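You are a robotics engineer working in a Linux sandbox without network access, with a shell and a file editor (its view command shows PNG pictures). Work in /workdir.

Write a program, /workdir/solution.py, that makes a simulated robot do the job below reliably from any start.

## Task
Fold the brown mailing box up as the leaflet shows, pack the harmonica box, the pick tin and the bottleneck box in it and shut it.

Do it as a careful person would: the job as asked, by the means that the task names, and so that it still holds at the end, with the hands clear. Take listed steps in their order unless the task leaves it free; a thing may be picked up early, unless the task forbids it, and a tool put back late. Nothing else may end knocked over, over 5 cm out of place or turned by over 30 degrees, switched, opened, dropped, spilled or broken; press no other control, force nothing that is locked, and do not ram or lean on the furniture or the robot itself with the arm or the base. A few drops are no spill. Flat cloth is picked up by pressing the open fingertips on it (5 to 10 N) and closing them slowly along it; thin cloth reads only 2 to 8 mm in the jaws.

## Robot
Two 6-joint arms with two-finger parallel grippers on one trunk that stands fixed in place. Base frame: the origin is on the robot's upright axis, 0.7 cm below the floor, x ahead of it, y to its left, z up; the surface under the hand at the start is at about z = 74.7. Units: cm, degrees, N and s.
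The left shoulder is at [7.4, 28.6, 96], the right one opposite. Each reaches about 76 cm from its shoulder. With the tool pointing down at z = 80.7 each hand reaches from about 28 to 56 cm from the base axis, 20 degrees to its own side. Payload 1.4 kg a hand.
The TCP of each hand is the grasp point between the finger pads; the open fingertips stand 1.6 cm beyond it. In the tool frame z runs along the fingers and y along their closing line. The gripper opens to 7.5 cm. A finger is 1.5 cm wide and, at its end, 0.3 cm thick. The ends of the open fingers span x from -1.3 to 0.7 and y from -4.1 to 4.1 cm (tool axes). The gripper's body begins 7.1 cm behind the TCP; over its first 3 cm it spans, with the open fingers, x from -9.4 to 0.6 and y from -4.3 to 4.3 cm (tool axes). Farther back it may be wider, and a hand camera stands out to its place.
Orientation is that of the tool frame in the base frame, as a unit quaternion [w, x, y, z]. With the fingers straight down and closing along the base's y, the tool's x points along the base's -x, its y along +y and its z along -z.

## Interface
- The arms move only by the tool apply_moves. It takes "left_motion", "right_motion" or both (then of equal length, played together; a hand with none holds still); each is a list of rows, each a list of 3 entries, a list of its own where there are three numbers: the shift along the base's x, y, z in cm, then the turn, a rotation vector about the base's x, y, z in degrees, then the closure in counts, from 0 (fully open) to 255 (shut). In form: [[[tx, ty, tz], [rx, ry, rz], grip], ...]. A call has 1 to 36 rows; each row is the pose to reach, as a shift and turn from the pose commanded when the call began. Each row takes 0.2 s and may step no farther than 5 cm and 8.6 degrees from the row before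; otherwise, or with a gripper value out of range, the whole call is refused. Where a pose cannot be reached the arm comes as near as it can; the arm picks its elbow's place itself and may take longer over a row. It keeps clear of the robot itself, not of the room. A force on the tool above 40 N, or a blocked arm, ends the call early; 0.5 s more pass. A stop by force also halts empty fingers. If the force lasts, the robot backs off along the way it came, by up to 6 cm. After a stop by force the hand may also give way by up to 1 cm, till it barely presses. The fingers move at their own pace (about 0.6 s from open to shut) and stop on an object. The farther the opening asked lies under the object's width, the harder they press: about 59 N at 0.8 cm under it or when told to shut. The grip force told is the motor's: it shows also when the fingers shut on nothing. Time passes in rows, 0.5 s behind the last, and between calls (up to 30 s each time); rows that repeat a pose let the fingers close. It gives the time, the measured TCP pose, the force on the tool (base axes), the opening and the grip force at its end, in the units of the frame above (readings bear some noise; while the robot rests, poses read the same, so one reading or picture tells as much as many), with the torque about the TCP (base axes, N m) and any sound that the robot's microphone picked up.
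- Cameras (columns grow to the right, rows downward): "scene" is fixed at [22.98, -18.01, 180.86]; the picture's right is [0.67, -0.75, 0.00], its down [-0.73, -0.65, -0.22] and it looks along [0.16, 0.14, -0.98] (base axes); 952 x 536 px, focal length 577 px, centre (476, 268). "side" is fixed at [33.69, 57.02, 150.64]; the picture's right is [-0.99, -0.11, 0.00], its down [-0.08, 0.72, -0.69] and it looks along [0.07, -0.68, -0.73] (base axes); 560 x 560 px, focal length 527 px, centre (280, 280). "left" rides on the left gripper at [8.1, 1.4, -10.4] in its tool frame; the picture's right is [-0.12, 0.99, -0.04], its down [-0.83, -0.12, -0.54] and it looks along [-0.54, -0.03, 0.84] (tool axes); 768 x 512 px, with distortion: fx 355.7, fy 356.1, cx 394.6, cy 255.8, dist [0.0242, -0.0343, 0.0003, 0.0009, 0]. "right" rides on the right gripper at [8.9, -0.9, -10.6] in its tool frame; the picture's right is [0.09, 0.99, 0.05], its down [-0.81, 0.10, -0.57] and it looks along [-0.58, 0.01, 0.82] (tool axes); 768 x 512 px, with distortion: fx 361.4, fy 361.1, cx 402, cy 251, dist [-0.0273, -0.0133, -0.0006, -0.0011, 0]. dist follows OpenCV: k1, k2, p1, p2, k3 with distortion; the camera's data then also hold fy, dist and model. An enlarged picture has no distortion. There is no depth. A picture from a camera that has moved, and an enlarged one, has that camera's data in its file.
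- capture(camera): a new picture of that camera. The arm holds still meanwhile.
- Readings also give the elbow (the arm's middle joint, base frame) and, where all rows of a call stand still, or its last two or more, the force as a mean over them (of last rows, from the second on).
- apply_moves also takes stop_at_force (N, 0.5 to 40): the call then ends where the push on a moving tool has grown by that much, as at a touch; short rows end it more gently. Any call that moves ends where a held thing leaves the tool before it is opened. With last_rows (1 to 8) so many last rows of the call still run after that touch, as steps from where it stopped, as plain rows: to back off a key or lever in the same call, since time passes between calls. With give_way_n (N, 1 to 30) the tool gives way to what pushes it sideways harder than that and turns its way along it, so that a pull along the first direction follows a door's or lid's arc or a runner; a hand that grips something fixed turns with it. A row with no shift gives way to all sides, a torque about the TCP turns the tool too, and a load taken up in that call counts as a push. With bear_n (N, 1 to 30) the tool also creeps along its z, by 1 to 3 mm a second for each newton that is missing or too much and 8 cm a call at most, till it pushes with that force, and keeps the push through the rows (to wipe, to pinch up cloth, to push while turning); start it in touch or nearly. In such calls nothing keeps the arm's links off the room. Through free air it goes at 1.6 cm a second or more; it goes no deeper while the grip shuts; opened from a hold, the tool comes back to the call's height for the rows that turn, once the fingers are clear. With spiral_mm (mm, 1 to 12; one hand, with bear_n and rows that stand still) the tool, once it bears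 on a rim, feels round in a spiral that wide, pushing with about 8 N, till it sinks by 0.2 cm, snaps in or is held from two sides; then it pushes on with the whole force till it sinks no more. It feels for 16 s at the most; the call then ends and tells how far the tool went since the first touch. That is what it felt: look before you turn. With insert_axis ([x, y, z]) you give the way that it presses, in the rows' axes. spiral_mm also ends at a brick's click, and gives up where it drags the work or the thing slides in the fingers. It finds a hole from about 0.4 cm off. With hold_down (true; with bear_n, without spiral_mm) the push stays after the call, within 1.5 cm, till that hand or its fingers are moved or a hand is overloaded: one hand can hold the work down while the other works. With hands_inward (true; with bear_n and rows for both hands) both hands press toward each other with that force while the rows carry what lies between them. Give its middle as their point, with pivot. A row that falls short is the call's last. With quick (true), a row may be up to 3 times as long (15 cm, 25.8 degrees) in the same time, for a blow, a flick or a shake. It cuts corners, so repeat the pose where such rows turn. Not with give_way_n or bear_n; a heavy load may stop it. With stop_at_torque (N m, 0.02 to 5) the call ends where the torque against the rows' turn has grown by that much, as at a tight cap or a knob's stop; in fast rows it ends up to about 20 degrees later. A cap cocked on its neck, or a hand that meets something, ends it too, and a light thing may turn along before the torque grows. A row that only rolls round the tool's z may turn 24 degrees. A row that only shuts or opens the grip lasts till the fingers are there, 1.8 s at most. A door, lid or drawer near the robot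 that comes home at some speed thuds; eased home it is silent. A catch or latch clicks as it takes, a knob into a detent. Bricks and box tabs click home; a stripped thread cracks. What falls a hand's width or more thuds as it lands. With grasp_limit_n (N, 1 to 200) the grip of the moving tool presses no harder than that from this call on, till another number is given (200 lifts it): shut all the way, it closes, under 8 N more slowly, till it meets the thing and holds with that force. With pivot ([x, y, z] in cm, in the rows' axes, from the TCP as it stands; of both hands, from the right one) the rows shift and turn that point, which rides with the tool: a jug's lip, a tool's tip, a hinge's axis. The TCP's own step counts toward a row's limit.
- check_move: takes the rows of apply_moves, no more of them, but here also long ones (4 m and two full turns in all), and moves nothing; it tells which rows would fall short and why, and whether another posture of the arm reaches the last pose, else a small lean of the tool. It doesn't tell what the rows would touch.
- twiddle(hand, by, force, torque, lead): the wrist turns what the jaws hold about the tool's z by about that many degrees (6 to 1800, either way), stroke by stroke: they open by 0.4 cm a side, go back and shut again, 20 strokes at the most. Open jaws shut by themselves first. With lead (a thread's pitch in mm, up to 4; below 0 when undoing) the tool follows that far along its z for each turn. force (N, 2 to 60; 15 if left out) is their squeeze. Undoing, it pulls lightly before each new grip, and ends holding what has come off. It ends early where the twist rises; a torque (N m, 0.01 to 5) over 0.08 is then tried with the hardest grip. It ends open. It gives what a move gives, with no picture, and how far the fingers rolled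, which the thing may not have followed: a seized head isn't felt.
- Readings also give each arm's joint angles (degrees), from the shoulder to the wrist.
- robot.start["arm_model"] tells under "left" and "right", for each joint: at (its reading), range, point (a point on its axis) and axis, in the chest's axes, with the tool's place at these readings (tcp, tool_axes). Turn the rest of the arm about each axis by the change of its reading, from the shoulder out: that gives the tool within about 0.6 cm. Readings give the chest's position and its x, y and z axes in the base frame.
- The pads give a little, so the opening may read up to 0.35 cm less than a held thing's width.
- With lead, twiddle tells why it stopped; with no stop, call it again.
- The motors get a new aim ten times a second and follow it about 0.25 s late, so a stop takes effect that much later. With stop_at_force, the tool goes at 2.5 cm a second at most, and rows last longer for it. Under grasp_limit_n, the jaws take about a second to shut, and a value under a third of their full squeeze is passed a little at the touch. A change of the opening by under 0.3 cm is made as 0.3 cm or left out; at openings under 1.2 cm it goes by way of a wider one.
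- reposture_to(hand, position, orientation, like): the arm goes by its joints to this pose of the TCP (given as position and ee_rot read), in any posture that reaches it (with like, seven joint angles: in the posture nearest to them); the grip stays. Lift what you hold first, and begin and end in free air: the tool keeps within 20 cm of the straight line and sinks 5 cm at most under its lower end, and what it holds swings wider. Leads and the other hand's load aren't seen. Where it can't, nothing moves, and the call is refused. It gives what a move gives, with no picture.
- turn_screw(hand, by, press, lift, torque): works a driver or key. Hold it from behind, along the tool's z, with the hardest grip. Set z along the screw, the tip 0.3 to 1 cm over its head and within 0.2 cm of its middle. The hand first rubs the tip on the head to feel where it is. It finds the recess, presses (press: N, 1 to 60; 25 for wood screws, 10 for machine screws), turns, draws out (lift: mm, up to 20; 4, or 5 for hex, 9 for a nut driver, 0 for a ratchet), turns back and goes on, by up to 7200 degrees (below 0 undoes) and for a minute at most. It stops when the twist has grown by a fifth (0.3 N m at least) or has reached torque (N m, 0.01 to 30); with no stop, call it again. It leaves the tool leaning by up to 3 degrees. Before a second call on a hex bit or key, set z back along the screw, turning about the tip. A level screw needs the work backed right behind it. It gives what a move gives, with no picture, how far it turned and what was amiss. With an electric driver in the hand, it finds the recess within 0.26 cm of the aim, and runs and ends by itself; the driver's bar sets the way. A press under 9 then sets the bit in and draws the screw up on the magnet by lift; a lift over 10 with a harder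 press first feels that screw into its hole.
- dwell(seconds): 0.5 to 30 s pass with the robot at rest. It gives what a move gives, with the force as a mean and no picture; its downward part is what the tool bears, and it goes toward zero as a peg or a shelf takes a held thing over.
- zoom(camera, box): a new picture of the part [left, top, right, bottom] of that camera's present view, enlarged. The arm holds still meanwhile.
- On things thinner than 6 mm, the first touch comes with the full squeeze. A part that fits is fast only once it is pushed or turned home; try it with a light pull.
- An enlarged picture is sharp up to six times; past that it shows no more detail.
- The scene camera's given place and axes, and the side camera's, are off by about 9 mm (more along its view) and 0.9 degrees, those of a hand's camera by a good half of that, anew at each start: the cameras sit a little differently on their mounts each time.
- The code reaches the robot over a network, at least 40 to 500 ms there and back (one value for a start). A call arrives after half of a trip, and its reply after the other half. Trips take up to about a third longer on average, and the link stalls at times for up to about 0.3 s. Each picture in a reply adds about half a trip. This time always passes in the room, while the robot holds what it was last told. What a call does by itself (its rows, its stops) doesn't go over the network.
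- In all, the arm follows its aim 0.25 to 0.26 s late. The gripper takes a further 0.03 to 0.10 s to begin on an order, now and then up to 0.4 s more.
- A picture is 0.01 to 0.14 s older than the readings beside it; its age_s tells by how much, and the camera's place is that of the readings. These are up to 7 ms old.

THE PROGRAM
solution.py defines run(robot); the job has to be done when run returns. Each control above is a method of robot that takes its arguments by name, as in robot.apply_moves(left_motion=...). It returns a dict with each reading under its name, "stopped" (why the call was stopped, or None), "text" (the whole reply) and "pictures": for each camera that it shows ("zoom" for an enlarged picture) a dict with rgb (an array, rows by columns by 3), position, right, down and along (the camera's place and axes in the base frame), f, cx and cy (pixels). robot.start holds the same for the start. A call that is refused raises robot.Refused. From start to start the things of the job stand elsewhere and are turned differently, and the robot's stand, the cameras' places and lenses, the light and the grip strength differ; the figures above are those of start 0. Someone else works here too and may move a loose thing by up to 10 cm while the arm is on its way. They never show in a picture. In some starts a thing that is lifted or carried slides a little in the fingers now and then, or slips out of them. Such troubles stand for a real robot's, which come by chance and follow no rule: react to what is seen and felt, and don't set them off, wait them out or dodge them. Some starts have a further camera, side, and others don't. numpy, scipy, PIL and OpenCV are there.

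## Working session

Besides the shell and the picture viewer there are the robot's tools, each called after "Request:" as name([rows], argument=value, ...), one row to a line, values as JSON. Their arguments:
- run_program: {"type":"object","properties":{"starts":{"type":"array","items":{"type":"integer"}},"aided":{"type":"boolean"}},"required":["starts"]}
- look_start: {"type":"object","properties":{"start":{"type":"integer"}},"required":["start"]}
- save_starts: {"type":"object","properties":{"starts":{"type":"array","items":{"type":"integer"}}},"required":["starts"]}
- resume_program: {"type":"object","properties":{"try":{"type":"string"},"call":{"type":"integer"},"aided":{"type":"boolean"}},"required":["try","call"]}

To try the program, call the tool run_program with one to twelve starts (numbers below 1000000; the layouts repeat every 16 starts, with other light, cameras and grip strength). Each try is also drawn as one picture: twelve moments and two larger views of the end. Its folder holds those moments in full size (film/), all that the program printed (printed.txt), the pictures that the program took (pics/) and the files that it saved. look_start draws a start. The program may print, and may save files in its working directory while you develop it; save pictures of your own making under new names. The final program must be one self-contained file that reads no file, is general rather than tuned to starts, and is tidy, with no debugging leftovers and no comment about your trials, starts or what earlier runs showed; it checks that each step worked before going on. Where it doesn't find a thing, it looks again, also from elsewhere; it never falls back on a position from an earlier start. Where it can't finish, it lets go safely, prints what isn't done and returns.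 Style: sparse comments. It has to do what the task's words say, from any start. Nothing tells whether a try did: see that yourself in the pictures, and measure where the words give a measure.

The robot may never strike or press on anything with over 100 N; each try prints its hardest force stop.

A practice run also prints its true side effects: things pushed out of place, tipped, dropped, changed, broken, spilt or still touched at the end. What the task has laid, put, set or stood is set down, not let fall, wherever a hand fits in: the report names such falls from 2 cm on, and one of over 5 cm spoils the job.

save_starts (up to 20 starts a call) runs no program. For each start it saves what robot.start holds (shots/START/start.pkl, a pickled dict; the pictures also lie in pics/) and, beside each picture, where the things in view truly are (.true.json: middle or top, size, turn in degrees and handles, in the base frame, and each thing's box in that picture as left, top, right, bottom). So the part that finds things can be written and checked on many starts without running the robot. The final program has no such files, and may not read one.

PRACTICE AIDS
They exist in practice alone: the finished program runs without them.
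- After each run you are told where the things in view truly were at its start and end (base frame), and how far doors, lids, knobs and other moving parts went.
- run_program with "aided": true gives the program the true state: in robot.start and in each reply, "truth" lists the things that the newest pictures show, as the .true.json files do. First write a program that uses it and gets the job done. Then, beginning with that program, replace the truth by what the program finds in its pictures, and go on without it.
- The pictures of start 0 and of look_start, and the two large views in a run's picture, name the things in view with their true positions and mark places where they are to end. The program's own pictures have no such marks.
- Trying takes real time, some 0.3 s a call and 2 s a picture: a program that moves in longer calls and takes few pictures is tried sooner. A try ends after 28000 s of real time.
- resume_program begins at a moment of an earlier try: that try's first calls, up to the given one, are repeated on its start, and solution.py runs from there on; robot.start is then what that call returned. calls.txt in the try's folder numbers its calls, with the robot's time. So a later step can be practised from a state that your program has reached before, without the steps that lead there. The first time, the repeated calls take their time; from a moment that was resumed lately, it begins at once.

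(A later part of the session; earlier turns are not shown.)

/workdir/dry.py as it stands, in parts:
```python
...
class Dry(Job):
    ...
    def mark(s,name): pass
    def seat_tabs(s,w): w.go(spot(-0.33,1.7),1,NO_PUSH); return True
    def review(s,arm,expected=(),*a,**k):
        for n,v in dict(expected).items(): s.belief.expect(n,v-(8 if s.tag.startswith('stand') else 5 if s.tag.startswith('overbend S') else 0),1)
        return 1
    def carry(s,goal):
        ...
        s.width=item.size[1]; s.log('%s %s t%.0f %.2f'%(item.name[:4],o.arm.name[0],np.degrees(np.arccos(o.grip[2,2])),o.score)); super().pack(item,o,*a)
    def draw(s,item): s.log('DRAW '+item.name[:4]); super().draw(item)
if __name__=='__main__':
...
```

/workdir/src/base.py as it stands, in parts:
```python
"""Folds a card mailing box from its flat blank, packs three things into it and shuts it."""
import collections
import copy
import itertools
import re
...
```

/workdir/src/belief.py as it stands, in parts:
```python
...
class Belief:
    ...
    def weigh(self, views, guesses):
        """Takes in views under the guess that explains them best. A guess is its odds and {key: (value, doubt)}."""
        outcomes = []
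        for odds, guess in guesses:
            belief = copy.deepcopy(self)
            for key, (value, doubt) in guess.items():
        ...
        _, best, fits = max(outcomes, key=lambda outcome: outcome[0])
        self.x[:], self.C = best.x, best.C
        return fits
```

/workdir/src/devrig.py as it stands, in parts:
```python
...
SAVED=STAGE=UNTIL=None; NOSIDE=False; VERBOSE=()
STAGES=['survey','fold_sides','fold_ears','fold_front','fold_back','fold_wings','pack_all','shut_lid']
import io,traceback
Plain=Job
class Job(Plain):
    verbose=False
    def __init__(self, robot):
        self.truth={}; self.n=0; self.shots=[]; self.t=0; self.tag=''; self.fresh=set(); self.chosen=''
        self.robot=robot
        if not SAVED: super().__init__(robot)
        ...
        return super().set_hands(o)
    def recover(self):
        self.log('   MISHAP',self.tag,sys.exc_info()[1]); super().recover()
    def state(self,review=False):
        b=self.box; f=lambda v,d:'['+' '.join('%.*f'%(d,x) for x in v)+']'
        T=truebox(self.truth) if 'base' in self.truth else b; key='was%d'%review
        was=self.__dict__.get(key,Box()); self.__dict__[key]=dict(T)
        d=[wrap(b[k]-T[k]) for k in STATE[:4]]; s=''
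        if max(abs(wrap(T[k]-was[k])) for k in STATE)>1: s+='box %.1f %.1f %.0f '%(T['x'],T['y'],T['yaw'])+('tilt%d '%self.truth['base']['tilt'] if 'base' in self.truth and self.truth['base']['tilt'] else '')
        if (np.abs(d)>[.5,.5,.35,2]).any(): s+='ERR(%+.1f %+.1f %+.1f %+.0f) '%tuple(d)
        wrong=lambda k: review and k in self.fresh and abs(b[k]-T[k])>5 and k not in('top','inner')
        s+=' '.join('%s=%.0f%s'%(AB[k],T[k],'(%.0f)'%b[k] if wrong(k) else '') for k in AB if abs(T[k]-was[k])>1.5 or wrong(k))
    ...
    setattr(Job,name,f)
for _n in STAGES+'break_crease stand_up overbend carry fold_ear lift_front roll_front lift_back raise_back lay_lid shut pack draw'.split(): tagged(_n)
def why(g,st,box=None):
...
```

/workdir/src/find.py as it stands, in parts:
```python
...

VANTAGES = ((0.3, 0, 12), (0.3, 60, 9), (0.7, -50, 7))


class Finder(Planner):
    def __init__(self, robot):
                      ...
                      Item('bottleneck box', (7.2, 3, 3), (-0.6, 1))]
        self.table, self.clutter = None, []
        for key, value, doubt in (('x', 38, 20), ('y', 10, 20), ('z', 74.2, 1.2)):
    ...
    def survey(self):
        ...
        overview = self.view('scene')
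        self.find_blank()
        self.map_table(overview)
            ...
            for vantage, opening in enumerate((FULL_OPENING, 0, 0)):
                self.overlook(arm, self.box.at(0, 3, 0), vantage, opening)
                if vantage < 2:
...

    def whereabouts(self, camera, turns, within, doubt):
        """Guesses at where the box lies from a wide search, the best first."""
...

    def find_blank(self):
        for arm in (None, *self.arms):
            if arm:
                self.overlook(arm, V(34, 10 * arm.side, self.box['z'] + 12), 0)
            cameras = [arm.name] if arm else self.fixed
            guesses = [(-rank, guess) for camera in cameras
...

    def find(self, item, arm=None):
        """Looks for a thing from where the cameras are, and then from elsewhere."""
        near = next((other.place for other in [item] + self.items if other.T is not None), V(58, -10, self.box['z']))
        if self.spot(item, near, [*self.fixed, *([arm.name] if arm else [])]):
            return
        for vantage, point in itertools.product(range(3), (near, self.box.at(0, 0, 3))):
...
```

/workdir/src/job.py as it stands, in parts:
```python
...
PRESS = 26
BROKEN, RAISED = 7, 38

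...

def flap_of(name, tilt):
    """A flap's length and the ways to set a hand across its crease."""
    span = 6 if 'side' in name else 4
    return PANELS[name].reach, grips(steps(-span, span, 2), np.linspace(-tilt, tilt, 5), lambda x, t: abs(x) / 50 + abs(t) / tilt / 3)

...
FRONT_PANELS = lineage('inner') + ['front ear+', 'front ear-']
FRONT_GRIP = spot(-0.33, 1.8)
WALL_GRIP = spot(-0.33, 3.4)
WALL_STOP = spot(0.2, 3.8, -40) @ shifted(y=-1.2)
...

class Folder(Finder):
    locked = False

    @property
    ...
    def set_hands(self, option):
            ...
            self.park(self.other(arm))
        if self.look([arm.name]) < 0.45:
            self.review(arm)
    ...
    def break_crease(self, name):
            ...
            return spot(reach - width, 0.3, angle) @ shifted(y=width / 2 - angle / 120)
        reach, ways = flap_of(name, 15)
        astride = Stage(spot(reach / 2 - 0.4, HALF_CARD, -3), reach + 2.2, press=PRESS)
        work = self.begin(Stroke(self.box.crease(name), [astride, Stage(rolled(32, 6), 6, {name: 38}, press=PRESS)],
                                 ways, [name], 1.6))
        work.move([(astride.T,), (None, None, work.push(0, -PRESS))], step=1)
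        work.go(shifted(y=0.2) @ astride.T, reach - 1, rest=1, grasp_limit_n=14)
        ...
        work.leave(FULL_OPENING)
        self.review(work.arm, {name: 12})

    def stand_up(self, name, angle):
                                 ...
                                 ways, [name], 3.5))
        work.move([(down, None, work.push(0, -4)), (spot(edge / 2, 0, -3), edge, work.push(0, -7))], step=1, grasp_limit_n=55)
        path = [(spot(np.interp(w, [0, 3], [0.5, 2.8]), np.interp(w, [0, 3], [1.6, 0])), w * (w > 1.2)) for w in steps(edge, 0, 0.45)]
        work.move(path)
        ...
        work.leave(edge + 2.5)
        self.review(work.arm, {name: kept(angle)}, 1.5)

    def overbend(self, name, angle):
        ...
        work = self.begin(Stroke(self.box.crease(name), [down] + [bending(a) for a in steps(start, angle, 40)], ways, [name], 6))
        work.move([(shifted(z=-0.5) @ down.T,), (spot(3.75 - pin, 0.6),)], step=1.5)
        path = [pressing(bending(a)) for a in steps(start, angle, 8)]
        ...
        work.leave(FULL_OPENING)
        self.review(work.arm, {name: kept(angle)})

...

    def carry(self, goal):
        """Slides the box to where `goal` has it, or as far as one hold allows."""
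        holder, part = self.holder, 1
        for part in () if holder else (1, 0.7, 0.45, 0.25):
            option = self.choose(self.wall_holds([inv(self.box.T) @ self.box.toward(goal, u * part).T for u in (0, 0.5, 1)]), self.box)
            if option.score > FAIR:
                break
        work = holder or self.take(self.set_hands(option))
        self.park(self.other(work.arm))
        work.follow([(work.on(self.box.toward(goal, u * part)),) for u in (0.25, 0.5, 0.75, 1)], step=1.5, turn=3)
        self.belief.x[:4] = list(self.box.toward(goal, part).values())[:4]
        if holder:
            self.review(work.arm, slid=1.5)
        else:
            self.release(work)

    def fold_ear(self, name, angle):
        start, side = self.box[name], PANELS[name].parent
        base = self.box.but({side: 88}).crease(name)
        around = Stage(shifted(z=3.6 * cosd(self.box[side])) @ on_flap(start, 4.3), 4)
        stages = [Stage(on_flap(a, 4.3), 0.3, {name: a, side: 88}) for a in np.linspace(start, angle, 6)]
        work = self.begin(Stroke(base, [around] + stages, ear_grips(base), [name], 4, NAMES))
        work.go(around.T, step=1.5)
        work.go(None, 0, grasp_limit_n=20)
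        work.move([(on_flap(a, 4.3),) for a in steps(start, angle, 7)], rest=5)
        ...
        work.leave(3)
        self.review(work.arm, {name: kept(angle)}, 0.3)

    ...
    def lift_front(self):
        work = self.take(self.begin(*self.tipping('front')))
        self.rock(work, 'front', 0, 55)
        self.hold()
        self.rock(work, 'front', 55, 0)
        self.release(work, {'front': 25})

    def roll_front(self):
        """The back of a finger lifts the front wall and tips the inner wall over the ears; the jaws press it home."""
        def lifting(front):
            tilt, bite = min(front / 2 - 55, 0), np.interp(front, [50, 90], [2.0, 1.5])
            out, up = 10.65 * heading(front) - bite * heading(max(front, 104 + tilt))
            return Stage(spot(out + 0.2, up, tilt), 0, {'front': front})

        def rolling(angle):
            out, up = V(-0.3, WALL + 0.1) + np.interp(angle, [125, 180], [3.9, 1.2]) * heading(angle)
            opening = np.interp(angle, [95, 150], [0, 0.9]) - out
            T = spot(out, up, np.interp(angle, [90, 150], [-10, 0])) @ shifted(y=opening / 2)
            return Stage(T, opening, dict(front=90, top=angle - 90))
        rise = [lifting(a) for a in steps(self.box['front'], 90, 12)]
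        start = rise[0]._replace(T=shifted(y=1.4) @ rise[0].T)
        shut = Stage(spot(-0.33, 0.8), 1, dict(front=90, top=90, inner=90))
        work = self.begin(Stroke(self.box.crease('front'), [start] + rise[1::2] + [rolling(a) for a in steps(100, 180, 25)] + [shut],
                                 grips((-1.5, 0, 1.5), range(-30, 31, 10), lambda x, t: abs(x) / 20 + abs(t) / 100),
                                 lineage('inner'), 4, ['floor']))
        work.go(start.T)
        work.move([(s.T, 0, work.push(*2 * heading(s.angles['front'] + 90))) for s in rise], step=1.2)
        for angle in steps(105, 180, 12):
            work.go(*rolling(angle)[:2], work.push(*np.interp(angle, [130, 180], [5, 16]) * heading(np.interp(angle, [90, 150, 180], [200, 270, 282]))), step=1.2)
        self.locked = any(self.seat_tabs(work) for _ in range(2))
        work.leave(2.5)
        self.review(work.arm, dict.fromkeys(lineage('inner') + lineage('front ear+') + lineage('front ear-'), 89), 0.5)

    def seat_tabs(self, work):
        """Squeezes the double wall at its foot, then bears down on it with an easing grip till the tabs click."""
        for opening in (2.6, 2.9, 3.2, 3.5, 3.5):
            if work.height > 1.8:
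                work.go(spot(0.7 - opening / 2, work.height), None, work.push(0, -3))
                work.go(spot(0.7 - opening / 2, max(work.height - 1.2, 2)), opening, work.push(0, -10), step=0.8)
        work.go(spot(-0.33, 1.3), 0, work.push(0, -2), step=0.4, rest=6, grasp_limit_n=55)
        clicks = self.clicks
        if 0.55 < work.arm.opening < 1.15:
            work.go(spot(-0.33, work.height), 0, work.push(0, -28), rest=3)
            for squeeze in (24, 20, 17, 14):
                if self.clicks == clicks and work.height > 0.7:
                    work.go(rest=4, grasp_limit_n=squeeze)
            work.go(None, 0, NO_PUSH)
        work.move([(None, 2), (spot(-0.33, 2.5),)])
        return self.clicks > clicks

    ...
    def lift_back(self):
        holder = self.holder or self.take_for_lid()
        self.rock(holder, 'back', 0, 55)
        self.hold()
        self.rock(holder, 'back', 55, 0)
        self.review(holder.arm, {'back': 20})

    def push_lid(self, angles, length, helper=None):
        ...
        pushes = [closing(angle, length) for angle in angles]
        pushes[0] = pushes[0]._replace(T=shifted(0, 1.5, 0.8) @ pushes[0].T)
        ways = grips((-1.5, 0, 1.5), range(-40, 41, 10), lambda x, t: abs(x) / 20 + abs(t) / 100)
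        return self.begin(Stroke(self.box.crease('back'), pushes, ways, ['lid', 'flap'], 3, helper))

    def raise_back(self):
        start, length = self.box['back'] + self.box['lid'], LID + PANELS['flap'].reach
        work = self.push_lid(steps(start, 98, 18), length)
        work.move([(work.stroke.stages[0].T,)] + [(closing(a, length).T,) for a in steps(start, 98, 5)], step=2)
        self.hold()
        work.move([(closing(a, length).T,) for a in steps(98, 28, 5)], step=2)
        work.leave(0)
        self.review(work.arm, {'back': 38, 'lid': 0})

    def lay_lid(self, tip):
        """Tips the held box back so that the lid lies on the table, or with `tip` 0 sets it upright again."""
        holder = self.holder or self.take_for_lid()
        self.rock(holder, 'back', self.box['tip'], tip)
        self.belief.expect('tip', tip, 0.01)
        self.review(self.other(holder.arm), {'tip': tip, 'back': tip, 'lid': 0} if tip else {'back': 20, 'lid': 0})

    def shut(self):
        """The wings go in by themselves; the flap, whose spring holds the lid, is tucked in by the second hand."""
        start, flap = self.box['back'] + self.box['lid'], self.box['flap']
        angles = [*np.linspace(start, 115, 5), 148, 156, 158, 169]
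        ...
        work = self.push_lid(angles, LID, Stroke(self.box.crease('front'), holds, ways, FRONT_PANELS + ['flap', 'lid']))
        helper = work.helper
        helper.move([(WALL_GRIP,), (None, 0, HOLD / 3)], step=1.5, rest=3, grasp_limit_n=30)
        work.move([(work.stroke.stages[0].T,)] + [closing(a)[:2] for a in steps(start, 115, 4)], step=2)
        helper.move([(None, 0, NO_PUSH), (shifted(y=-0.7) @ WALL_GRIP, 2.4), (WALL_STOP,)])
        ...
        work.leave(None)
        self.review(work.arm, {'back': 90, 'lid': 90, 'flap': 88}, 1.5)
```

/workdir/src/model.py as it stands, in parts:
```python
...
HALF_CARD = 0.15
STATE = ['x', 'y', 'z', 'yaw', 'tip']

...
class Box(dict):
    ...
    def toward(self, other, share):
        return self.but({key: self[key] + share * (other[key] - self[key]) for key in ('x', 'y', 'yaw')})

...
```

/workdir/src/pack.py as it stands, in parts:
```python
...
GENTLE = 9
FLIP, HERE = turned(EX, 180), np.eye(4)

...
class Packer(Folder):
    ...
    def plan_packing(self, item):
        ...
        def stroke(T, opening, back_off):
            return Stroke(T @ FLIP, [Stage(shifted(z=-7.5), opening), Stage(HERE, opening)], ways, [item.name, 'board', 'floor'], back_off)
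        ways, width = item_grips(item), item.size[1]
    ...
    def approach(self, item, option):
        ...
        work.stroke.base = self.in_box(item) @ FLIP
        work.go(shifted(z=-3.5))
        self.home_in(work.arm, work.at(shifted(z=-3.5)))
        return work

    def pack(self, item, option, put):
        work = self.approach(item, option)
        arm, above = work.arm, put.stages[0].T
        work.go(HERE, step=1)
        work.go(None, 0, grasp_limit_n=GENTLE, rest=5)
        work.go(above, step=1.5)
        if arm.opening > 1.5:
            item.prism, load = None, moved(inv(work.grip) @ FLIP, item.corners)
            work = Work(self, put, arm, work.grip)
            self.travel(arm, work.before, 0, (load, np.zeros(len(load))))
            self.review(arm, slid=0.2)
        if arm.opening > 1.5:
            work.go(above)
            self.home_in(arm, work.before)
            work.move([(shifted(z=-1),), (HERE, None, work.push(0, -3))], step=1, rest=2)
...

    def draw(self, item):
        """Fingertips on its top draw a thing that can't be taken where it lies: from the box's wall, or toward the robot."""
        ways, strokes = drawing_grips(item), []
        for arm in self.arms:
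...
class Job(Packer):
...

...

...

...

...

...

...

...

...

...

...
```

View /workdir/tmp/v.png

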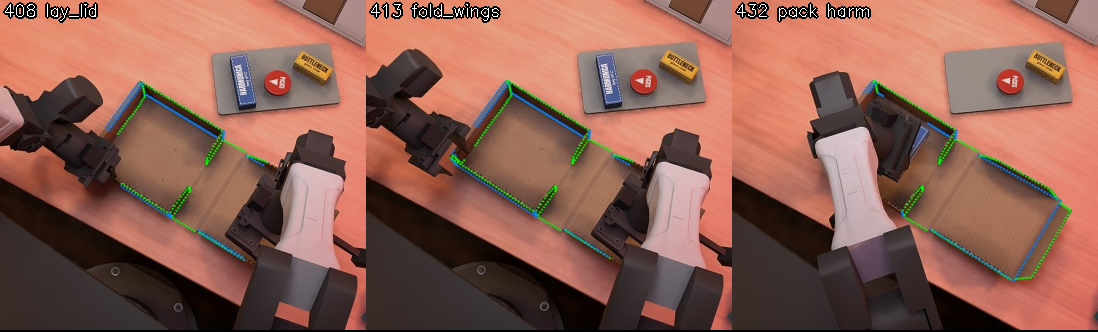

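```bash
cd /workdir && cat > tmp/e2.py <<'EOF'
from ed import *
# belief
sub('belief',"0.35 * weight @ np.log(1 + like / CLUTTER) -","0.35 * weight @ np.log((1 + like / CLUTTER) / 3) -")
sub('belief',"""        self.x[:], self.C = best.x, best.C
        return fits""","""        support = max(fit.support * fit.good for fit in fits)
        if support > SEEN:
            self.x[:], self.C = best.x, best.C
        return support""")
sub('belief',"CLUTTER = 0.12\n","CLUTTER, SEEN = 0.12, 0.45\n")
sub('belief','''"""Takes in views under the guess that explains them best. A guess is its odds and {key: (value, doubt)}."""''',
'''"""Takes in views under the guess that explains them best. A guess is its odds and {key: (value, doubt)}.

        Tells the largest share of the box's edges that one of the views bears out.
        """''')
drop('belief','doubt'); drop('belief','tie')
# rig
sub('rig',"        return not (short or reply['stopped'])","        return not reply['stopped'] and norm(rows[last][0] - rows[-1][0]) < 0.5")
drop('rig','look')
# find
method('find','''    def whereabouts(self, view, box, turns, within):
        """Where a wide search of a view finds the box, as changes of x, y and yaw, the best first."""
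        shapes = [box.but({'yaw': box['yaw'] + turn}).edges(view.p, True)[1:3] for turn in turns]
        scores, shifts = map(np.array, zip(*search(view, box['z'], shapes, within)))
        peaks = (scores >= np.roll(scores, 1)) & (scores >= np.roll(scores, -1))
        return [V(*shifts[i], turns[i]) for i in np.argsort(-scores) if peaks[i]]
''')
method('find','''    def look(self, cameras, outcomes=((0, {}),), within=0):
        """Updates the estimate from new pictures, if they bear out one of the outcomes here or `within` so many cm."""
        box = self.box.but(outcomes[0][1])
        views = [self.view(camera, *((box.at(0, 6, 2), max(60, 44 + 1.6 * within)) if camera in self.fixed else ())) for camera in cameras]
        turns, count = (range(-180, 180, 3), 6) if within > 20 else (range(-36, 37, 3), 2)
        places = [(0, {})]
        for view in views[:len(cameras) - (len(cameras) > len(self.fixed))] if within else []:
            for rank, change in enumerate(self.whereabouts(view, box, turns, within)[:count]):
                if norm(change / [1, 1, 3]) < 1.5:
                    break
                places += [(-5 - rank, {key: (box[key] + by, doubt) for key, by, doubt in zip(PLACE, change, (2, 2, 3))})]
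        guesses = [(odds + more, {**{name: (angle, 6) for name, angle in angles.items()}, **place})
                   for odds, angles in outcomes for more, place in places]
        return self.belief.weigh(views, guesses) > SEEN
''',after='whereabouts')
method('find','''    def vantages(self, points, arm=None):
        """Cameras to look with: as things stand, and then after bringing a free hand over each of these points."""
        yield [*self.fixed, *([arm.name] if arm else [])]
        for vantage, point in itertools.product(range(len(VANTAGES)), points):
            arm = self.left if point[1] > 0 else self.right
            with contextlib.suppress(Mishap):
                self.park(self.other(arm))
                self.overlook(arm, point, vantage)
            yield [*self.fixed, arm.name]
''',after='overlook')
method('find','''    def find_blank(self):
        if not any(self.look(cameras, within=30) or cameras[-1] not in self.fixed and self.look(cameras[-1:], within=30)
                   for cameras in self.vantages([V(34, y, self.box['z'] + 12) for y in (10, -10)])):
            raise Trouble('the blank is not to be seen')
''')
method('find','''    def expect(self, angles, *others):
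        """Notes what the coming stroke should do to the creases. It may fall short, or end in one of the other ways."""
        box = self.box
        self.outcomes = [(odds, {name: box[name] + share * (angle - box[name]) for name, angle in angles.items()})
                         for share, odds in ((1, 0), (0.7, -3), (0.35, -3), (0, -2))] + [(-3, other) for other in others]
''',after='find_blank')
method('find','''    def review(self, arm, slid=0.7):
        """Looks what a stroke has done, and where the box lies now."""
        self.belief.loosen(['x', 'y'], slid)
        self.belief.loosen(['yaw'], 3 * slid)
        self.belief.loosen([key for key in KEYS[4:] if abs(self.box[key]) > 5], 1.5)
        if not self.look([*self.fixed, arm.name], self.outcomes, 14):
            raise Mishap('the box is not as expected')
        self.outcomes = UNCHANGED
''')
sub('find',"outcomes=((0, {}),), within","outcomes=UNCHANGED, within")
sub('find',"(0.7, -50, 7))\n","(0.7, -50, 7))\nUNCHANGED = ((0, {}),)\n")
sub('find',"self.table, self.clutter = None, []","self.table, self.clutter, self.outcomes = None, [], UNCHANGED")
sub('find',"if self.look([arm.name]) < 0.45:","if not self.look([arm.name]):")
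method('find','''    def find(self, item, arm=None):
        near = next((other.place for other in [item] + self.items if other.T is not None), V(58, -10, self.box['z']))
        if not any(self.spot(item, near, cameras) for cameras in self.vantages([near, self.box.at(0, 0, 3)], arm)):
            raise Trouble('the %s is not to be seen' % item.name)
''')
sub('base',"import collections\n","import collections\nimport contextlib\n")
sub('model',"STATE = ['x', 'y', 'z', 'yaw', 'tip']","STATE, PLACE = ['x', 'y', 'z', 'yaw', 'tip'], ['x', 'y', 'yaw']")
sub('model',"for key in ('x', 'y', 'yaw')})","for key in PLACE})")
sub('plan',"dict(zip(('x', 'y', 'yaw'), goals[i]))","dict(zip(PLACE, goals[i]))")
sub('plan',"""            free &= (arm.ease(T[1:] @ inv(box.T) @ arm.holding.on(box)) > FAIR).all(0)
            free &= arm.ease(T[-1] @ arm.holding.held @ shifted(z=-5)) > 0
""","""            free &= (arm.ease(T[1:] @ arm.holding.held) > 0.1).all(0) & (arm.ease(T[-1] @ arm.holding.held @ shifted(z=-5)) > 0)
            free &= arm.ease(T[-1] @ inv(box.T) @ arm.holding.on(box)) > FAIR
""")
# job
J='job'
sub(J,"""class Folder(Finder):
    locked = False
""","""class Folder(Finder):
    misses = 0
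""")
sub(J,"if self.look([arm.name]) < 0.45:","if not self.look([arm.name]):")
sub(J,'''def flap_of(name, tilt):
    """A flap's length and the ways to set a hand across its crease."""''','''def flap_of(name, tilt, best=0):
    """A flap's length and the ways to set a hand across its crease."""''')
sub(J,"lambda x, t: abs(x) / 50 + abs(t) / tilt / 3","lambda x, t: abs(x - best) / (20 if best else 50) + abs(t) / tilt / 3")
sub(J,"""flap_of(name, 15)
        astride = Stage(spot(reach / 2 - 0.4, HALF_CARD, -3),""","""flap_of(name, 15, (0, 3, -3)[self.misses % 3])
        astride = Stage(spot(reach / 2 - 0.4, HALF_CARD, -3 - self.misses % 4),""")
sub(J,"""        work.move([(astride.T,), (None""","""        self.expect({name: 14})
        work.move([(astride.T,), (None""")
sub(J,"        self.review(work.arm, {name: 12})\n","        self.review(work.arm)\n        self.misses = self.misses + 1 if self.box[name] < BROKEN else 0\n")
sub(J,"""        work.move([(down, None, work.push(0, -4)), (spot(edge / 2, 0, -3), edge,""","""        self.expect({name: kept(angle) - 6})
        work.move([(down, None, work.push(0, -4)), (spot(edge / 2 - 0.8, 0, -3), edge,""")
sub(J,"np.interp(w, [0, 3], [0.5, 2.8])","np.interp(w, [0, 2.8, 5], [0.5, 2.4, 1.7])")
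sub(J,"self.review(work.arm, {name: kept(angle)}, 1.5)","self.review(work.arm, 1.5)")
sub(J,"        work.move([(shifted(z=-0.5) @ down.T,)","        self.expect({name: kept(angle) - 3})\n        work.move([(shifted(z=-0.5) @ down.T,)")
sub(J,"self.review(work.arm, {name: kept(angle)})","self.review(work.arm)")
method(J,'''    def release(self, work):
        work.arm.holding = None
        work.leave(4.5)
        self.review(work.arm, 1.5)
''')
method(J,'''    def carry(self, goal):
        """Slides the box to where `goal` has it, or as far as one hold allows. A tipped box is set upright meanwhile."""
        holder, part, tip = self.holder, 1, self.box['tip']
        for part in () if holder else (1, 0.7, 0.45, 0.25):
            option = self.choose(self.wall_holds([inv(self.box.T) @ self.box.toward(goal, u * part).T for u in (0, 0.5, 1)]), self.box)
            if option.score > FAIR:
                break
        work = holder or self.take(self.set_hands(option))
        self.park(self.other(work.arm))
        if tip > 5:
            self.lay_lid(0)
        work.held = inv(self.box.T) @ work.arm.aim if holder else work.held
        self.move(work.arm, [(work.on(self.box.toward(goal, u * part)),) for u in (0.25, 0.5, 0.75, 1)], step=1.5, turn=3)
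        self.belief.x[[0, 1, 3]] += between(self.box.T, work.arm.aim @ inv(work.held))[[3, 4, 2]]
        if not holder:
            return self.release(work)
        self.review(work.arm, 1.5)
        if tip > 5:
            self.lay_lid(TIPPED)
''')
sub(J,"BROKEN, RAISED = 7, 38","BROKEN, RAISED, TIPPED = 7, 38, 48")
sub(J,"        work.go(around.T, step=1.5)\n","        self.expect({name: kept(angle)})\n        work.go(around.T, step=1.5)\n")
sub(J,"self.review(work.arm, {name: kept(angle)}, 0.3)","self.review(work.arm, 0.3)")
sub(J,"        self.rock(work, 'front', 0, 55)\n","        self.expect({'front': 25})\n        self.rock(work, 'front', 0, 55)\n")
sub(J,"self.release(work, {'front': 25})","self.release(work)")
method(J,'''    def roll_front(self):
        """The back of a finger lifts the front wall and folds the inner wall over the ears; the jaws press it home."""
        def lifting(front):
            slope = front + fold
            tilt, bite = min(slope / 2 - 55, 0), np.interp(slope, [50, 90], [2.0, 1.5])
            out, up = WALL * heading(front) + 5.53 * heading(slope) - bite * heading(max(slope, 104 + tilt))
            return Stage(spot(out + 0.2, up, tilt), 0, {'front': front})

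        def rolling(slope):
            out, up = V(-0.3, WALL + 0.1) + np.interp(slope, [125, 180], [3.9, 1.3]) * heading(slope)
            opening = np.interp(slope, [95, 145], [0.6, 3.5])
            T = spot(out, up, np.interp(slope, [90, 150], [-10, 0])) @ shifted(y=opening / 2)
            return Stage(T, opening, dict(front=90, top=slope - 90))
        fold = self.box['top'] + self.box['inner']
        fold *= fold > 20
        rise = [lifting(a) for a in steps(self.box['front'], 90, 12)]
        start = rise[0]._replace(T=shifted(0, 1.4, -0.8 * (fold > 0)) @ rise[0].T)
        shut = Stage(spot(-0.33, 1), 1, ROLLED, press=22)
        work = self.begin(Stroke(self.box.crease('front'), [start] + rise[1::2] + [rolling(a) for a in steps(100, 180, 25)] + [shut],
                                 MIDDLE_GRIPS, lineage('inner'), 4, ['floor']))
        self.expect(ROLLED, *SPRUNG)
        work.go(start.T)
        work.move([(s.T, 0, work.push(*2 * heading(s.angles['front'] + fold + 90))) for s in rise], step=1.2)
        for slope in steps(min(105 + fold, 165), 180, 12):
            way = heading(np.interp(slope, [90, 150, 180], [200, 270, 276]))
            work.go(*rolling(slope)[:2], work.push(*np.interp(slope, [130, 180], [5, 16]) * way), step=1.2)
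        work.go(spot(-0.7, WALL), None, work.push(-3, -12), step=0.4, rest=2)
        self.seat_tabs(work)
        if not self.clicks:
            self.seat_tabs(work)
        work.leave(2.5)
        self.review(work.arm, 0.5)
''')
method(J,'''    def seat_tabs(self, work):
        """Wedges the inner wall down, squeezes the double wall, and bears on it with an easing grip till the tabs click."""
        for _ in range(5):
            outer = np.interp(work.height, [4.3, 5], [0.3, 1])
            if work.height > 1.8:
                work.go(spot(outer - 1.4, work.height - 0.1), 2.8, work.push(-1, -4))
                work.go(spot(outer / 2 - 1.4, max(work.height - 1.6, 1.5)), outer + 2.8, work.push(0, -7), step=0.8)
        work.go(spot(-0.33, 1.4), 0, work.push(0, -2), step=0.4, rest=6, grasp_limit_n=55)
        if 0.55 < work.arm.opening < 1.15:
            work.go(spot(-0.33, work.height), 0, work.push(0, -28), rest=3)
            for squeeze in (24, 20, 17, 14):
                if not self.clicks and work.height > 0.7:
                    work.go(rest=4, grasp_limit_n=squeeze)
            work.go(None, 0, NO_PUSH)
        work.move([(None, 2), (spot(-0.33, 2.5),)])
''')
method(J,'''    def press_home(self, out, newtons, outcome):
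        """Shut fingers bear down on the front wall, or on the lid behind it."""
        top = Stage(spot(out, WALL + 0.3), 0, outcome, press=newtons)
        work = self.begin(Stroke(self.box.crease('front'), [top], MIDDLE_GRIPS, NAMES))
        self.expect(outcome)
        work.move([(shifted(z=-1) @ top.T,), (top.T, None, work.push(0, -5)), (None, None, work.push(0, -newtons))], step=1, rest=5)
        work.leave(0)
        self.review(work.arm, 0.5)
''',after='seat_tabs')
sub(J,"FRONT_GRIP = spot(-0.33, 1.8)\n","""ROLLED = {**dict.fromkeys(lineage('front ear+') + lineage('front ear-'), 89), 'front': 90, 'top': 80, 'inner': 100}
SPRUNG = [dict(front=56, top=top, inner=inner) for top, inner in ((5, 5), (52, 8), (48, 65))]
SHUT = dict(back=89, lid=92, flap=86)
MIDDLE_GRIPS = grips((-1.5, 0, 1.5), range(-40, 41, 10), lambda x, t: abs(x) / 20 + abs(t) / 100)
FRONT_GRIP = spot(-0.33, 1.8)
""")
sub(J,"""        ways = grips((-1.5, 0, 1.5), range(-40, 41, 10), lambda x, t: abs(x) / 20 + abs(t) / 100)
        return self.begin(Stroke(self.box.crease('back'), pushes, ways,""","""        return self.begin(Stroke(self.box.crease('back'), pushes, MIDDLE_GRIPS,""")
sub(J,"""        pushes[0] = pushes[0]._replace(T=shifted(0, 1.5, 0.8) @ pushes[0].T)
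""","""        out, up = WALL * (heading(self.box['back']) - heading(pushes[0].angles['back']))
        pushes[0] = Stage(spot(out + 1.5, up - 0.8) @ pushes[0].T, pushes[0].opening)
""")
sub(J,"        self.rock(holder, 'back', 0, 55)\n","        self.expect({'back': 20})\n        self.rock(holder, 'back', 0, 55)\n")
sub(J,"self.review(holder.arm, {'back': 20})","self.review(holder.arm)")
sub(J,"        work = self.push_lid(steps(start, 98, 18), length)\n","        work = self.push_lid(steps(start, 98, 18), length)\n        self.expect({'back': 38, 'lid': 0})\n")
sub(J,"self.review(work.arm, {'back': 38, 'lid': 0})","self.review(work.arm)")
method(J,'''    def lay_lid(self, tip):
        """Tips the held box back so that the lid lies on the table, or with `tip` 0 sets it upright again."""
        holder, was = self.holder or self.take_for_lid(), self.box['tip']
        self.park(self.other(holder.arm))
        self.expect({'tip': tip, 'back': tip, 'lid': 0} if tip else {'back': 30, 'lid': 0})
        if not tip:
            self.belief.expect('tip', 0, 0.01)
        self.rock(holder, 'back', was, tip)
        self.review(holder.arm)
''')
sub(J,"        helper = work.helper\n","        helper = work.helper\n        self.expect(SHUT, dict(back=85, lid=75, flap=80), dict(back=55, lid=45))\n")
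sub(J,"self.review(work.arm, {'back': 90, 'lid': 90, 'flap': 88}, 1.5)","self.review(work.arm, 1.5)")
# pack
P='pack'
method(P,'''    def pack(self, item, option, put):
        work = self.approach(item, option)
        work.go(HERE, step=1)
        work.go(None, 0, grasp_limit_n=GENTLE, rest=5)
        try:
            work.go(ABOVE, step=1.5)
            self.deliver(item, Work(self, put, work.arm, work.grip))
        except Mishap:
            self.deliver(item, work)
            raise
        self.arrangements = [each for each in self.arrangements if norm((slot(item, each)[0] - put.base)[:3, 3]) < 0.7]
        self.review(work.arm, 0.3)
        self.find(item, work.arm)
''')
method(P,'''    def deliver(self, item, work):
        """Sets a thing down at the end of a stroke, if the hand still has it."""
        arm, load, item.prism = work.arm, moved(inv(work.grip) @ FLIP, item.corners), None
        if arm.opening > 1.5:
            self.travel(arm, work.at(ABOVE), 0, (load, np.zeros(len(load))))
            with contextlib.suppress(Mishap):
                self.review(arm, 0.2)
        if arm.opening > 1.5:
            work.go(ABOVE)
            self.home_in(arm, work.at(ABOVE))
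            work.move([(shifted(z=-1),), (HERE, None, work.push(0, -3))], step=1, rest=2)
            self.go(arm, None, arm.opening + 1.3, NO_PUSH, rest=2)
            self.go(arm, work.at(ABOVE), step=1.5)
            item.lay(work.base @ FLIP)
''',after='pack')
sub(P,"[Stage(shifted(z=-7.5), opening), Stage(HERE","[Stage(ABOVE, opening), Stage(HERE")
sub(P,"FLIP, HERE = turned(EX, 180), np.eye(4)","FLIP, HERE, ABOVE = turned(EX, 180), np.eye(4), shifted(z=-7.5)")
method(P,'''def drawing_grips(tilts, rolls, way):
    ways = list(itertools.product(range(0, 360, 10), tilts, rolls))
    poses = np.array([turned(EZ, yaw) @ turned(-EY, tilt) @ turned(EZ, roll) for yaw, tilt, roll in ways])
    return poses, np.array([tilt / 150 for _, tilt, _ in ways]) + poses[:, :3, 2] @ way / 4
''')
method(P,'''    def drawing(self, item, arm):
        """Fingertips on its top draw a thing along its length. One that lies across is hooked at its nearer end and turned."""
        (length, width, height), inside = item.size, PANELS['floor'].beside(self.in_box(item)[:3, 3]) < 0
        way = unit(((self.box.at(0, 0, 0) if inside else V(6, 30 * arm.side, 0)) - item.place) * [1, 1, 0]) @ (item.T @ FLIP)[:3, :3]
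        near_end = np.copysign(0.3 * length * (not item.round), way[0])
        if inside or item.round or abs(way[1]) < 0.7:
            start, press, ways = V(near_end / 2, 0, -height), 5, drawing_grips((0, 25, 45, 57), (-100, 0, 100), way)
            shift = 2 * way if inside else 4 * (way if item.round else np.sign(near_end) * EX)
        else:
            start, press = V(near_end, -np.copysign(width / 2, way[1]), 0.7 - height) - 2.5 * way, 0
            ways, shift = drawing_grips((45, 51, 57), (-100, 100), way), 6 * way
        stages = [Stage(pose(start + offset), 0, press=press) for offset in (-6 * EZ, 0 * EZ, shift)]
        stroke = Stroke(self.in_box(item) @ FLIP, stages, ways, [item.name, 'board'], 3)
        stroke.only = arm
        return stroke
''',after='deliver')
method(P,'''    def draw(self, item):
        """Shifts a thing that can't be taken where it lies: from the box's wall, or toward the robot."""
        option = self.choose([self.drawing(item, arm) for arm in self.arms], self.box)
        if option.arm is None:
            raise Trouble('no hand reaches the %s' % item.name)
        work = self.approach(item, option)
        _, start, end = work.stroke.stages
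        work.move([(start.T,), (None, None, work.push(0, -start.press)), (end.T,)], step=0.7, rest=2)
        work.go(shifted(z=-8) @ end.T, None, NO_PUSH)
        item.lay(work.base @ end.T @ inv(start.T) @ FLIP)
        self.find(item, work.arm)
''')
sub(P,"""        work.go(shifted(z=-3.5))
        self.home_in(work.arm, work.at(shifted(z=-3.5)))
""","""        close = shifted(z=-3.5) @ work.stroke.stages[1].T
        work.go(close)
        self.home_in(work.arm, work.at(close))
""")
method(P,'''    def let_go(self, arm):
        """Sets down the box if the hand holds it, and takes the hand off whatever it may touch."""
        work, arm.holding = arm.holding, None
        if work:
            self.park(self.other(arm))
            with contextlib.suppress(Mishap):
                self.rock(work, 'back', self.box['tip'], 0)
            self.belief.loosen(['back'], abs(self.box['tip']) / 3)
            self.belief.expect('tip', 0, 0.01)
        self.go(arm, None, None, NO_PUSH)
        if work or arm.opening > arm.wanted_opening + 0.12:
            self.go(arm, None, min(arm.opening + 2.5, FULL_OPENING), rest=2)
        if arm.tip[2] < self.box['z'] + 10:
            self.go(arm, arm.aim @ shifted(z=-6), step=1.5)
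''')
method(P,'''    def clear_hands(self):
        for arm in sorted(self.arms, key=lambda arm: bool(arm.holding)):
            self.let_go(arm)
        for arm in self.arms:
            self.park(arm)
''',after='let_go')
method(P,'''    def recover(self):
        self.clear_hands()
        self.belief.loosen(PLACE, 2)
        self.belief.loosen(NAMES[1:], 3)
        for again, cameras in enumerate(self.vantages([self.box.at(0, 0, 8)])):
            if self.look(cameras, self.outcomes, 30 if again else 14):
                self.outcomes = UNCHANGED
                return
        raise Trouble('the box is not to be seen')
''')
sub(P,"self.raise_flap(name, 125, 145, 74, 68)","self.raise_flap(name, 125, 152, 74, 68)")
sub(P,"""        def act():
            if self.box[name] < BROKEN:""","""        def act():
            if PANELS[name].parent == 'lid' and self.box['tip'] < 35:
                self.lay_lid(TIPPED)
            elif self.box[name] < BROKEN:""")
sub(P,"self.bend(name, wanted, least, act, 7)","self.bend(name, wanted, least, act, 10)")
method(P,'''    def fold_front(self):
        def act():
            if self.box['front'] > 82:
                self.press_home(-0.45, 30, ROLLED)
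            else:
                self.roll_front()
        self.bend('front', 15, 10, self.lift_front)
        if not self.until(lambda: self.clicks, act, 5):
            raise Trouble('the tabs have not clicked')
''')
method(P,'''    def fold_wings(self):
        self.raise_flap('flap', 108, 108, 48, 42)
        for name in self.handier_first('wing'):
            self.raise_flap(name, 125, 160, 84, 80)
        self.until(lambda: not self.holder, self.set_down)
''')
method(P,'''    def set_down(self):
        self.lay_lid(0)
        for place in self.places()[:1]:
            if norm(place.T - self.box.T) > 4:
                self.carry(place)
        self.release(self.holder)
''',after='fold_wings')
method(P,'''    def shut_lid(self):
        def act():
            if self.box['back'] + self.box['lid'] > 169:
                self.press_home(-4, 16, SHUT)
            else:
                self.shut()
        if not self.until(lambda: self.box['back'] + self.box['lid'] > 177, act, 5):
            raise Trouble('the lid stays open')
''')
sub(P,"""    except (Trouble, robot.Refused) as trouble:
        print('Not done: %s (%s).' % (', '.join(name for name, _ in todo), trouble))
    for arm in job.arms:
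        job.park(arm)
""","""    except (Trouble, robot.Refused, ValueError, IndexError, np.linalg.LinAlgError, cv2.error) as trouble:
        print('Not done: %s (%s).' % (', '.join(name for name, _ in todo), trouble))
    job.clear_hands()
""")
# dev
D='devrig'
method(D,'''    def look(self,cameras,*a,**k):
        before=(self.belief.x.copy(),self.belief.C.copy())
        ok=super().look(cameras,*a,**k); vs=self.views[-len(cameras):]; s,guesses=LAST
        for v in vs: self.keep(v,draw(v,self.box))
        pickle.dump(dict(views=[self.packview(v) for v in vs],before=before,truth=self.truth,fresh=self.fresh,a=[guesses],tag=self.tag,s=s),open('f%04d.pkl'%self.n,'wb'))
        if s<0.55 and len(cameras)>1 or s<0.55 and cameras[0]=='scene': self.log('   [%d] %s %s %.2f'%(self.n,self.tag,'+'.join(c[:2] for c in cameras),s))
        return ok
''')
sub(D,"cameras[0]=='scene'","'scene' in cameras")
sub(D,"Plain=Job\n","""Plain=Job
LAST=[0,0]; _weigh=Belief.weigh
def weigh(b,views,guesses):
    LAST[:]=_weigh(b,views,guesses),guesses; return LAST[0]
Belief.weigh=weigh
""")
sub(D,"super().recover()\n","super().recover(); self.log(self.state(True))\n")
sub(D,"lay_lid shut pack draw'","lay_lid shut pack draw press_home'")
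sub('dry.py',"""    def review(s,arm,expected=(),*a,**k):
        for n,v in dict(expected).items(): s.belief.expect(n,v-(8 if s.tag.startswith('stand') else 5 if s.tag.startswith('overbend S') else 0),1)
        return 1""","""    def review(s,arm,*a,**k):
        for n,v in s.outcomes[0][1].items(): s.belief.expect(n,v-(3 if s.tag.startswith(('stand','overbend S')) else 0),1)
        s.outcomes=UNCHANGED""")
sub('dry.py',"1,NO_PUSH); return True","1,NO_PUSH); s.clicks=1")
sub('dry.py',"    def draw(s,item): s.log('DRAW '+item.name[:4]); super().draw(item)","""    def approach(s,item,o): s.last=o; return super().approach(item,o)
    def draw(s,item):
        was=item.T; super().draw(item); st=s.last.stroke.stages[1]; s.log(('DRAW ' if st.press else 'HOOK ')+item.name[:4],'%.2f'%s.last.score)
        if not st.press: item.lay(pose((was[:3,3]+item.place)/2,rot(EZ,np.sign(st.T[0,3]*st.T[1,3])*250/item.size[0])@was[:3,:3]))""")
EOF
./py tmp/e2.py; cat dev.py; python3 mk.py; time ./dd 6 14 9 13
```

```text
import sys,os; sys.path.insert(0,'/workdir')
from tools import *
for f in ['base','model','arm','view','belief','rig','plan','find','job','pack','devrig']:
    if os.path.exists(f'/workdir/src/{f}.py'): exec(compile(open(f'/workdir/src/{f}.py').read(),f'/workdir/src/{f}.py','exec'))
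== 6: cameras scene side; at 42,11,147; FE-->40,6,167; BE-->38,3,177; bc W+->42,6,177H; pick r t40 0.97; bott r t30 0.97; DRAW harm; DRAW harm; DRAW harm; harm r t16 0.38; t=614 cpu=15
== 9: cameras scene side; at 40,15,-166; bc S+->42,9,-166; BE-->40,3,-186; bc FL->40,6,-176H; bc W+->42,6,-176H; DRAW bott; bott l t41 0.86; DRAW harm; harm l t32 0.53; DRAW pick; DRAW pick; DRAW pick; pick l t15 0.45; t=595 cpu=24
== 13: cameras scene side; at 41,11,160; bc S-->40,6,180; BE-->38,3,180; raise_back->40,6,180H; bc W+->40,6,190H; bott r t51 0.47; DRAW harm; DRAW harm; DRAW harm; harm r t20 0.29; DRAW pick; pick r t46 0.36; t=621 cpu=21
== 14: cameras scene side; at 41,12,137; FE-->40,6,177; BE-->40,3,177; raise_back->40,6,187H; pick r t46 0.25; DRAW harm; harm r t32 0.73; DRAW bott; DRAW bott; bott r t41 0.34; t=639 cpu=17Traceback (most recent call last):
  File "/workdir/tmp/e2.py", line 3, in <module>
    sub('belief',"0.35 * weight @ np.log(1 + like / CLUTTER) -","0.35 * weight @ np.log((1 + like / CLUTTER) / 3) -")
    ~~~^^^^^^^^^^^^^^^^^^^^^^^^^^^^^^^^^^^^^^^^^^^^^^^^^^^^^^^^^^^^^^^^^^^^^^^^^^^^^^^^^^^^^^^^^^^^^^^^^^^^^^^^^^^^^^
  File "/workdir/ed.py", line 3, in sub
    f='/workdir/'+(f if '.' in f else 'src/'+f+'.py'); s=open(f).read(); assert s.count(a)==1,(f,a,s.count(a)); open(f,'w').write(s.replace(a,b))
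                                                                                ^^^^^^^^^^^^^
AssertionError: ('/workdir/src/belief.py', '0.35 * weight @ np.log(1 + like / CLUTTER) -', 0)

real	0m39.918s
user	1m11.057s
sys	0m6.073s
```

```bash
cd /workdir && sed -i "s/^sub('belief',\"0.35/sub('view',\"0.35/; s/^sub('belief',\"CLUTTER/sub('view',\"CLUTTER/" tmp/e2.py && cp -r src tmp/src_bak && cp dry.py tmp/dry_bak && ./py tmp/e2.py 2>&1 | tail -3 && python3 mk.py && time ./dd 6 14 9 13
```

```text
== 6: cameras scene side; at 42,11,147; FE-->40,6,167; BE-->38,3,177; bc W+->44,9,177H; end->40,6,177H; pick r t40 0.97; bott r t30 0.97; HOOK harm 1.00; HOOK harm 1.00; DRAW harm 1.00; harm r t23 0.32; t=620 cpu=15
== 9: cameras scene side; at 40,15,-166; bc S+->42,9,-166; BE-->40,3,-186; bc FL->38,6,-176H; bc W+->46,9,-186H; end->40,6,-176H; DRAW bott 1.00; bott l t41 0.38; DRAW harm 1.00; DRAW harm 1.00; harm l t32 0.72; DRAW pick 1.00; DRAW pick 1.00; DRAW pick 1.00; DRAW pick 1.00; pick l t15 0.45; t=648 cpu=26
== 13: cameras scene side; at 41,11,160; bc S-->40,6,180; BE-->38,3,180; raise_back->40,6,180H; bc W+->44,3,180H; end->40,6,180H; bott r t51 0.47; DRAW harm 1.00; harm r t51 0.53; DRAW pick 1.00; pick r t46 0.36; t=616 cpu=20
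== 14: cameras scene side; at 41,12,137; FE-->40,6,177; BE-->40,3,177; raise_back->40,6,187H; overbend W+->40,6,177H; harm r t41 0.52; pick r t40 0.60; HOOK bott 1.00; bott r t51 0.40; t=635 cpu=16
real	0m41.084s
user	1m10.068s
sys	0m5.800s
```

```bash
cd /workdir && ./dd 0 1 2 3 4 5 7 8 10 11 12 15 | sed 's/cameras scene side; //' | cut -c1-330
```

```text
== 0: at 35,9,156; BE+->40,6,166; BE-->32,3,176; lift_back->38,3,166; overbend W-->38,9,176H; bc W+->38,15,186H; end->40,6,176H; harm r t10 1.00; pick r t15 0.51; HOOK bott 0.97; DRAW bott 1.00; DRAW bott 0.65; TROUBLE draw bott Trouble('no hand reaches the bottleneck box'); t=568 cpu=17
== 1: at 27,15,173; overbend S-->38,6,173; BE-->36,3,173; raise_back->36,9,173H; bc W+->38,12,183H; end->38,6,183H; harm l t32 0.85; pick r t40 0.73; bott r t20 1.00; t=601 cpu=18
== 2: at 33,21,-165; bc S+->40,9,-175; BE-->32,9,-175; raise_back->34,15,-175H; bc W+->38,12,-175H; end->40,6,-175H; harm l t32 1.00; DRAW bott 1.00; DRAW bott 1.00; bott l t32 0.35; DRAW pick 1.00; pick r t40 0.31; t=622 cpu=19
== 3: at 27,21,-179; overbend S-->32,9,-189; bc S+->38,12,-199; BE+->44,36,-219; BE+->42,30,-209; roll_front->32,9,-189; bc FL->30,18,-179H; bc W-->38,9,-199H; bc W+->28,6,-159H; end->34,6,-179H; harm r t20 0.98; pick l t30 0.69; bott l t20 0.99; t=665 cpu=18
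== 4: at 43,6,-5; lift_back->40,-3,-5; harm r t20 1.00; pick r t15 0.81; bott r t10 1.00; t=547 cpu=10
== 5: at 46,26,28; FE+->32,3,-2; FE-->40,-6,-2; BE+->38,-3,-2; harm l t41 1.00; pick r t40 0.36; bott r t30 0.97; t=586 cpu=14
== 7: at 37,19,170; BE+->40,6,180; BE-->38,3,190; raise_back->38,9,200H; bc FL->40,6,180H; harm l t41 0.94; bott r t41 0.40; pick l t46 0.36; t=582 cpu=16
== 8: at 30,9,169; bc S+->38,6,169; bc W+->36,3,189H; end->40,6,179H; harm r t23 0.56; pick r t30 0.58; HOOK bott 1.00; bott r t16 0.97; t=558 cpu=11
== 10: at 39,14,164; BE-->40,3,174; bc W+->40,3,184H; pick r t40 0.94; TROUBLE draw harm Trouble('no hand reaches the harmonica box'); t=478 cpu=13
== 11: at 25,19,-179; overbend S-->36,6,-179; bc S+->38,-0,-189; FE-->38,6,-189; bc W+->38,12,-179H; LOW bc W+ 0.15; harm l t40 0.54; pick l t30 0.69; bott r t16 0.52; t=610 cpu=16
== 12: at 48,6,9; bc S+->40,-6,-1; BE+->38,-3,-1; bc W-->46,-6,-1H; overbend W-->42,-9,-1H; pick r t46 0.36; DRAW bott 1.00; bott r t50 0.47; DRAW harm 1.00; harm r t51 0.30; t=620 cpu=18
== 15: at 29,8,176; bc S+->38,6,166; BE-->38,3,176; bc W+->38,-0,186H; harm l t40 0.68; pick r t30 0.38; bott r t16 1.00; t=598 cpu=13
```

```bash
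cd /workdir && cat > pk.py <<'EOF'
"""dry packing only: box at its usual place"""
from dry import *
def setup(k):
    g=Dry(Fake(k)); g.log=lambda *a:None; g.survey(); del g.log
    flip=cosd(g.box['yaw'])<0
    for n,v in {**ROLLED,'back ear+':89,'back ear-':89,'back':33,'flap':55,'wing+':88,'wing-':92}.items(): g.belief.expect(n,v,1)
    for _ in range(2):
        for p in g.places()[:1]:
            for n in PLACE: g.belief.expect(n,p[n],0.1)
    return g
def whyp(g,item):
    ways=item_grips(item)
    mk=lambda T,o,b:Stroke(T@FLIP,[Stage(ABOVE,o),Stage(HERE,o)],ways,[item.name,'board','floor'],b)
    take=mk(g.in_box(item),item.size[1]+1.8,3); print(item.name,item.place); why(g,take)
    for arm in g.arms:
        ts=g.scores(arm,take,g.box); ps=np.array([g.scores(arm,mk(T,item.size[1]+1.2,0),g.box) for a in g.arrangements for T in slot(item,a)]).max(0)
        tl=np.degrees(np.arccos(ways[0][:,2,2])).round()
        print(' ',arm.name,'take',sorted(set(tl[ts>FAIR].astype(int).tolist())),'put',sorted(set(tl[ps>FAIR].astype(int).tolist())))
if __name__=='__main__':
  ims=[]
  for k in sys.argv[1:]:
    if k=='-v': Dry.loud=True; continue
    print('==',k,end=': '); g=setup(int(k)); t=time.time()
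    if Dry.loud:
        ims.append(topview(g,[g.box],4))
        for it in g.items: whyp(g,it)
    try: g.pack_all()
    except Trouble as e: pass
    print('cpu=%.0f'%(time.time()-t),flush=True)
  if ims: cv2.imwrite('/workdir/tmp/v.png',np.hstack(ims))
EOF
./py pk.py -v 0 10 | cut -c1-200
```

```text
== 0: cameras scene sideTraceback (most recent call last):
  File "/workdir/pk.py", line 25, in <module>
    ims.append(topview(g,[g.box],4))
               ^^^^^^^
NameError: name 'topview' is not defined
```

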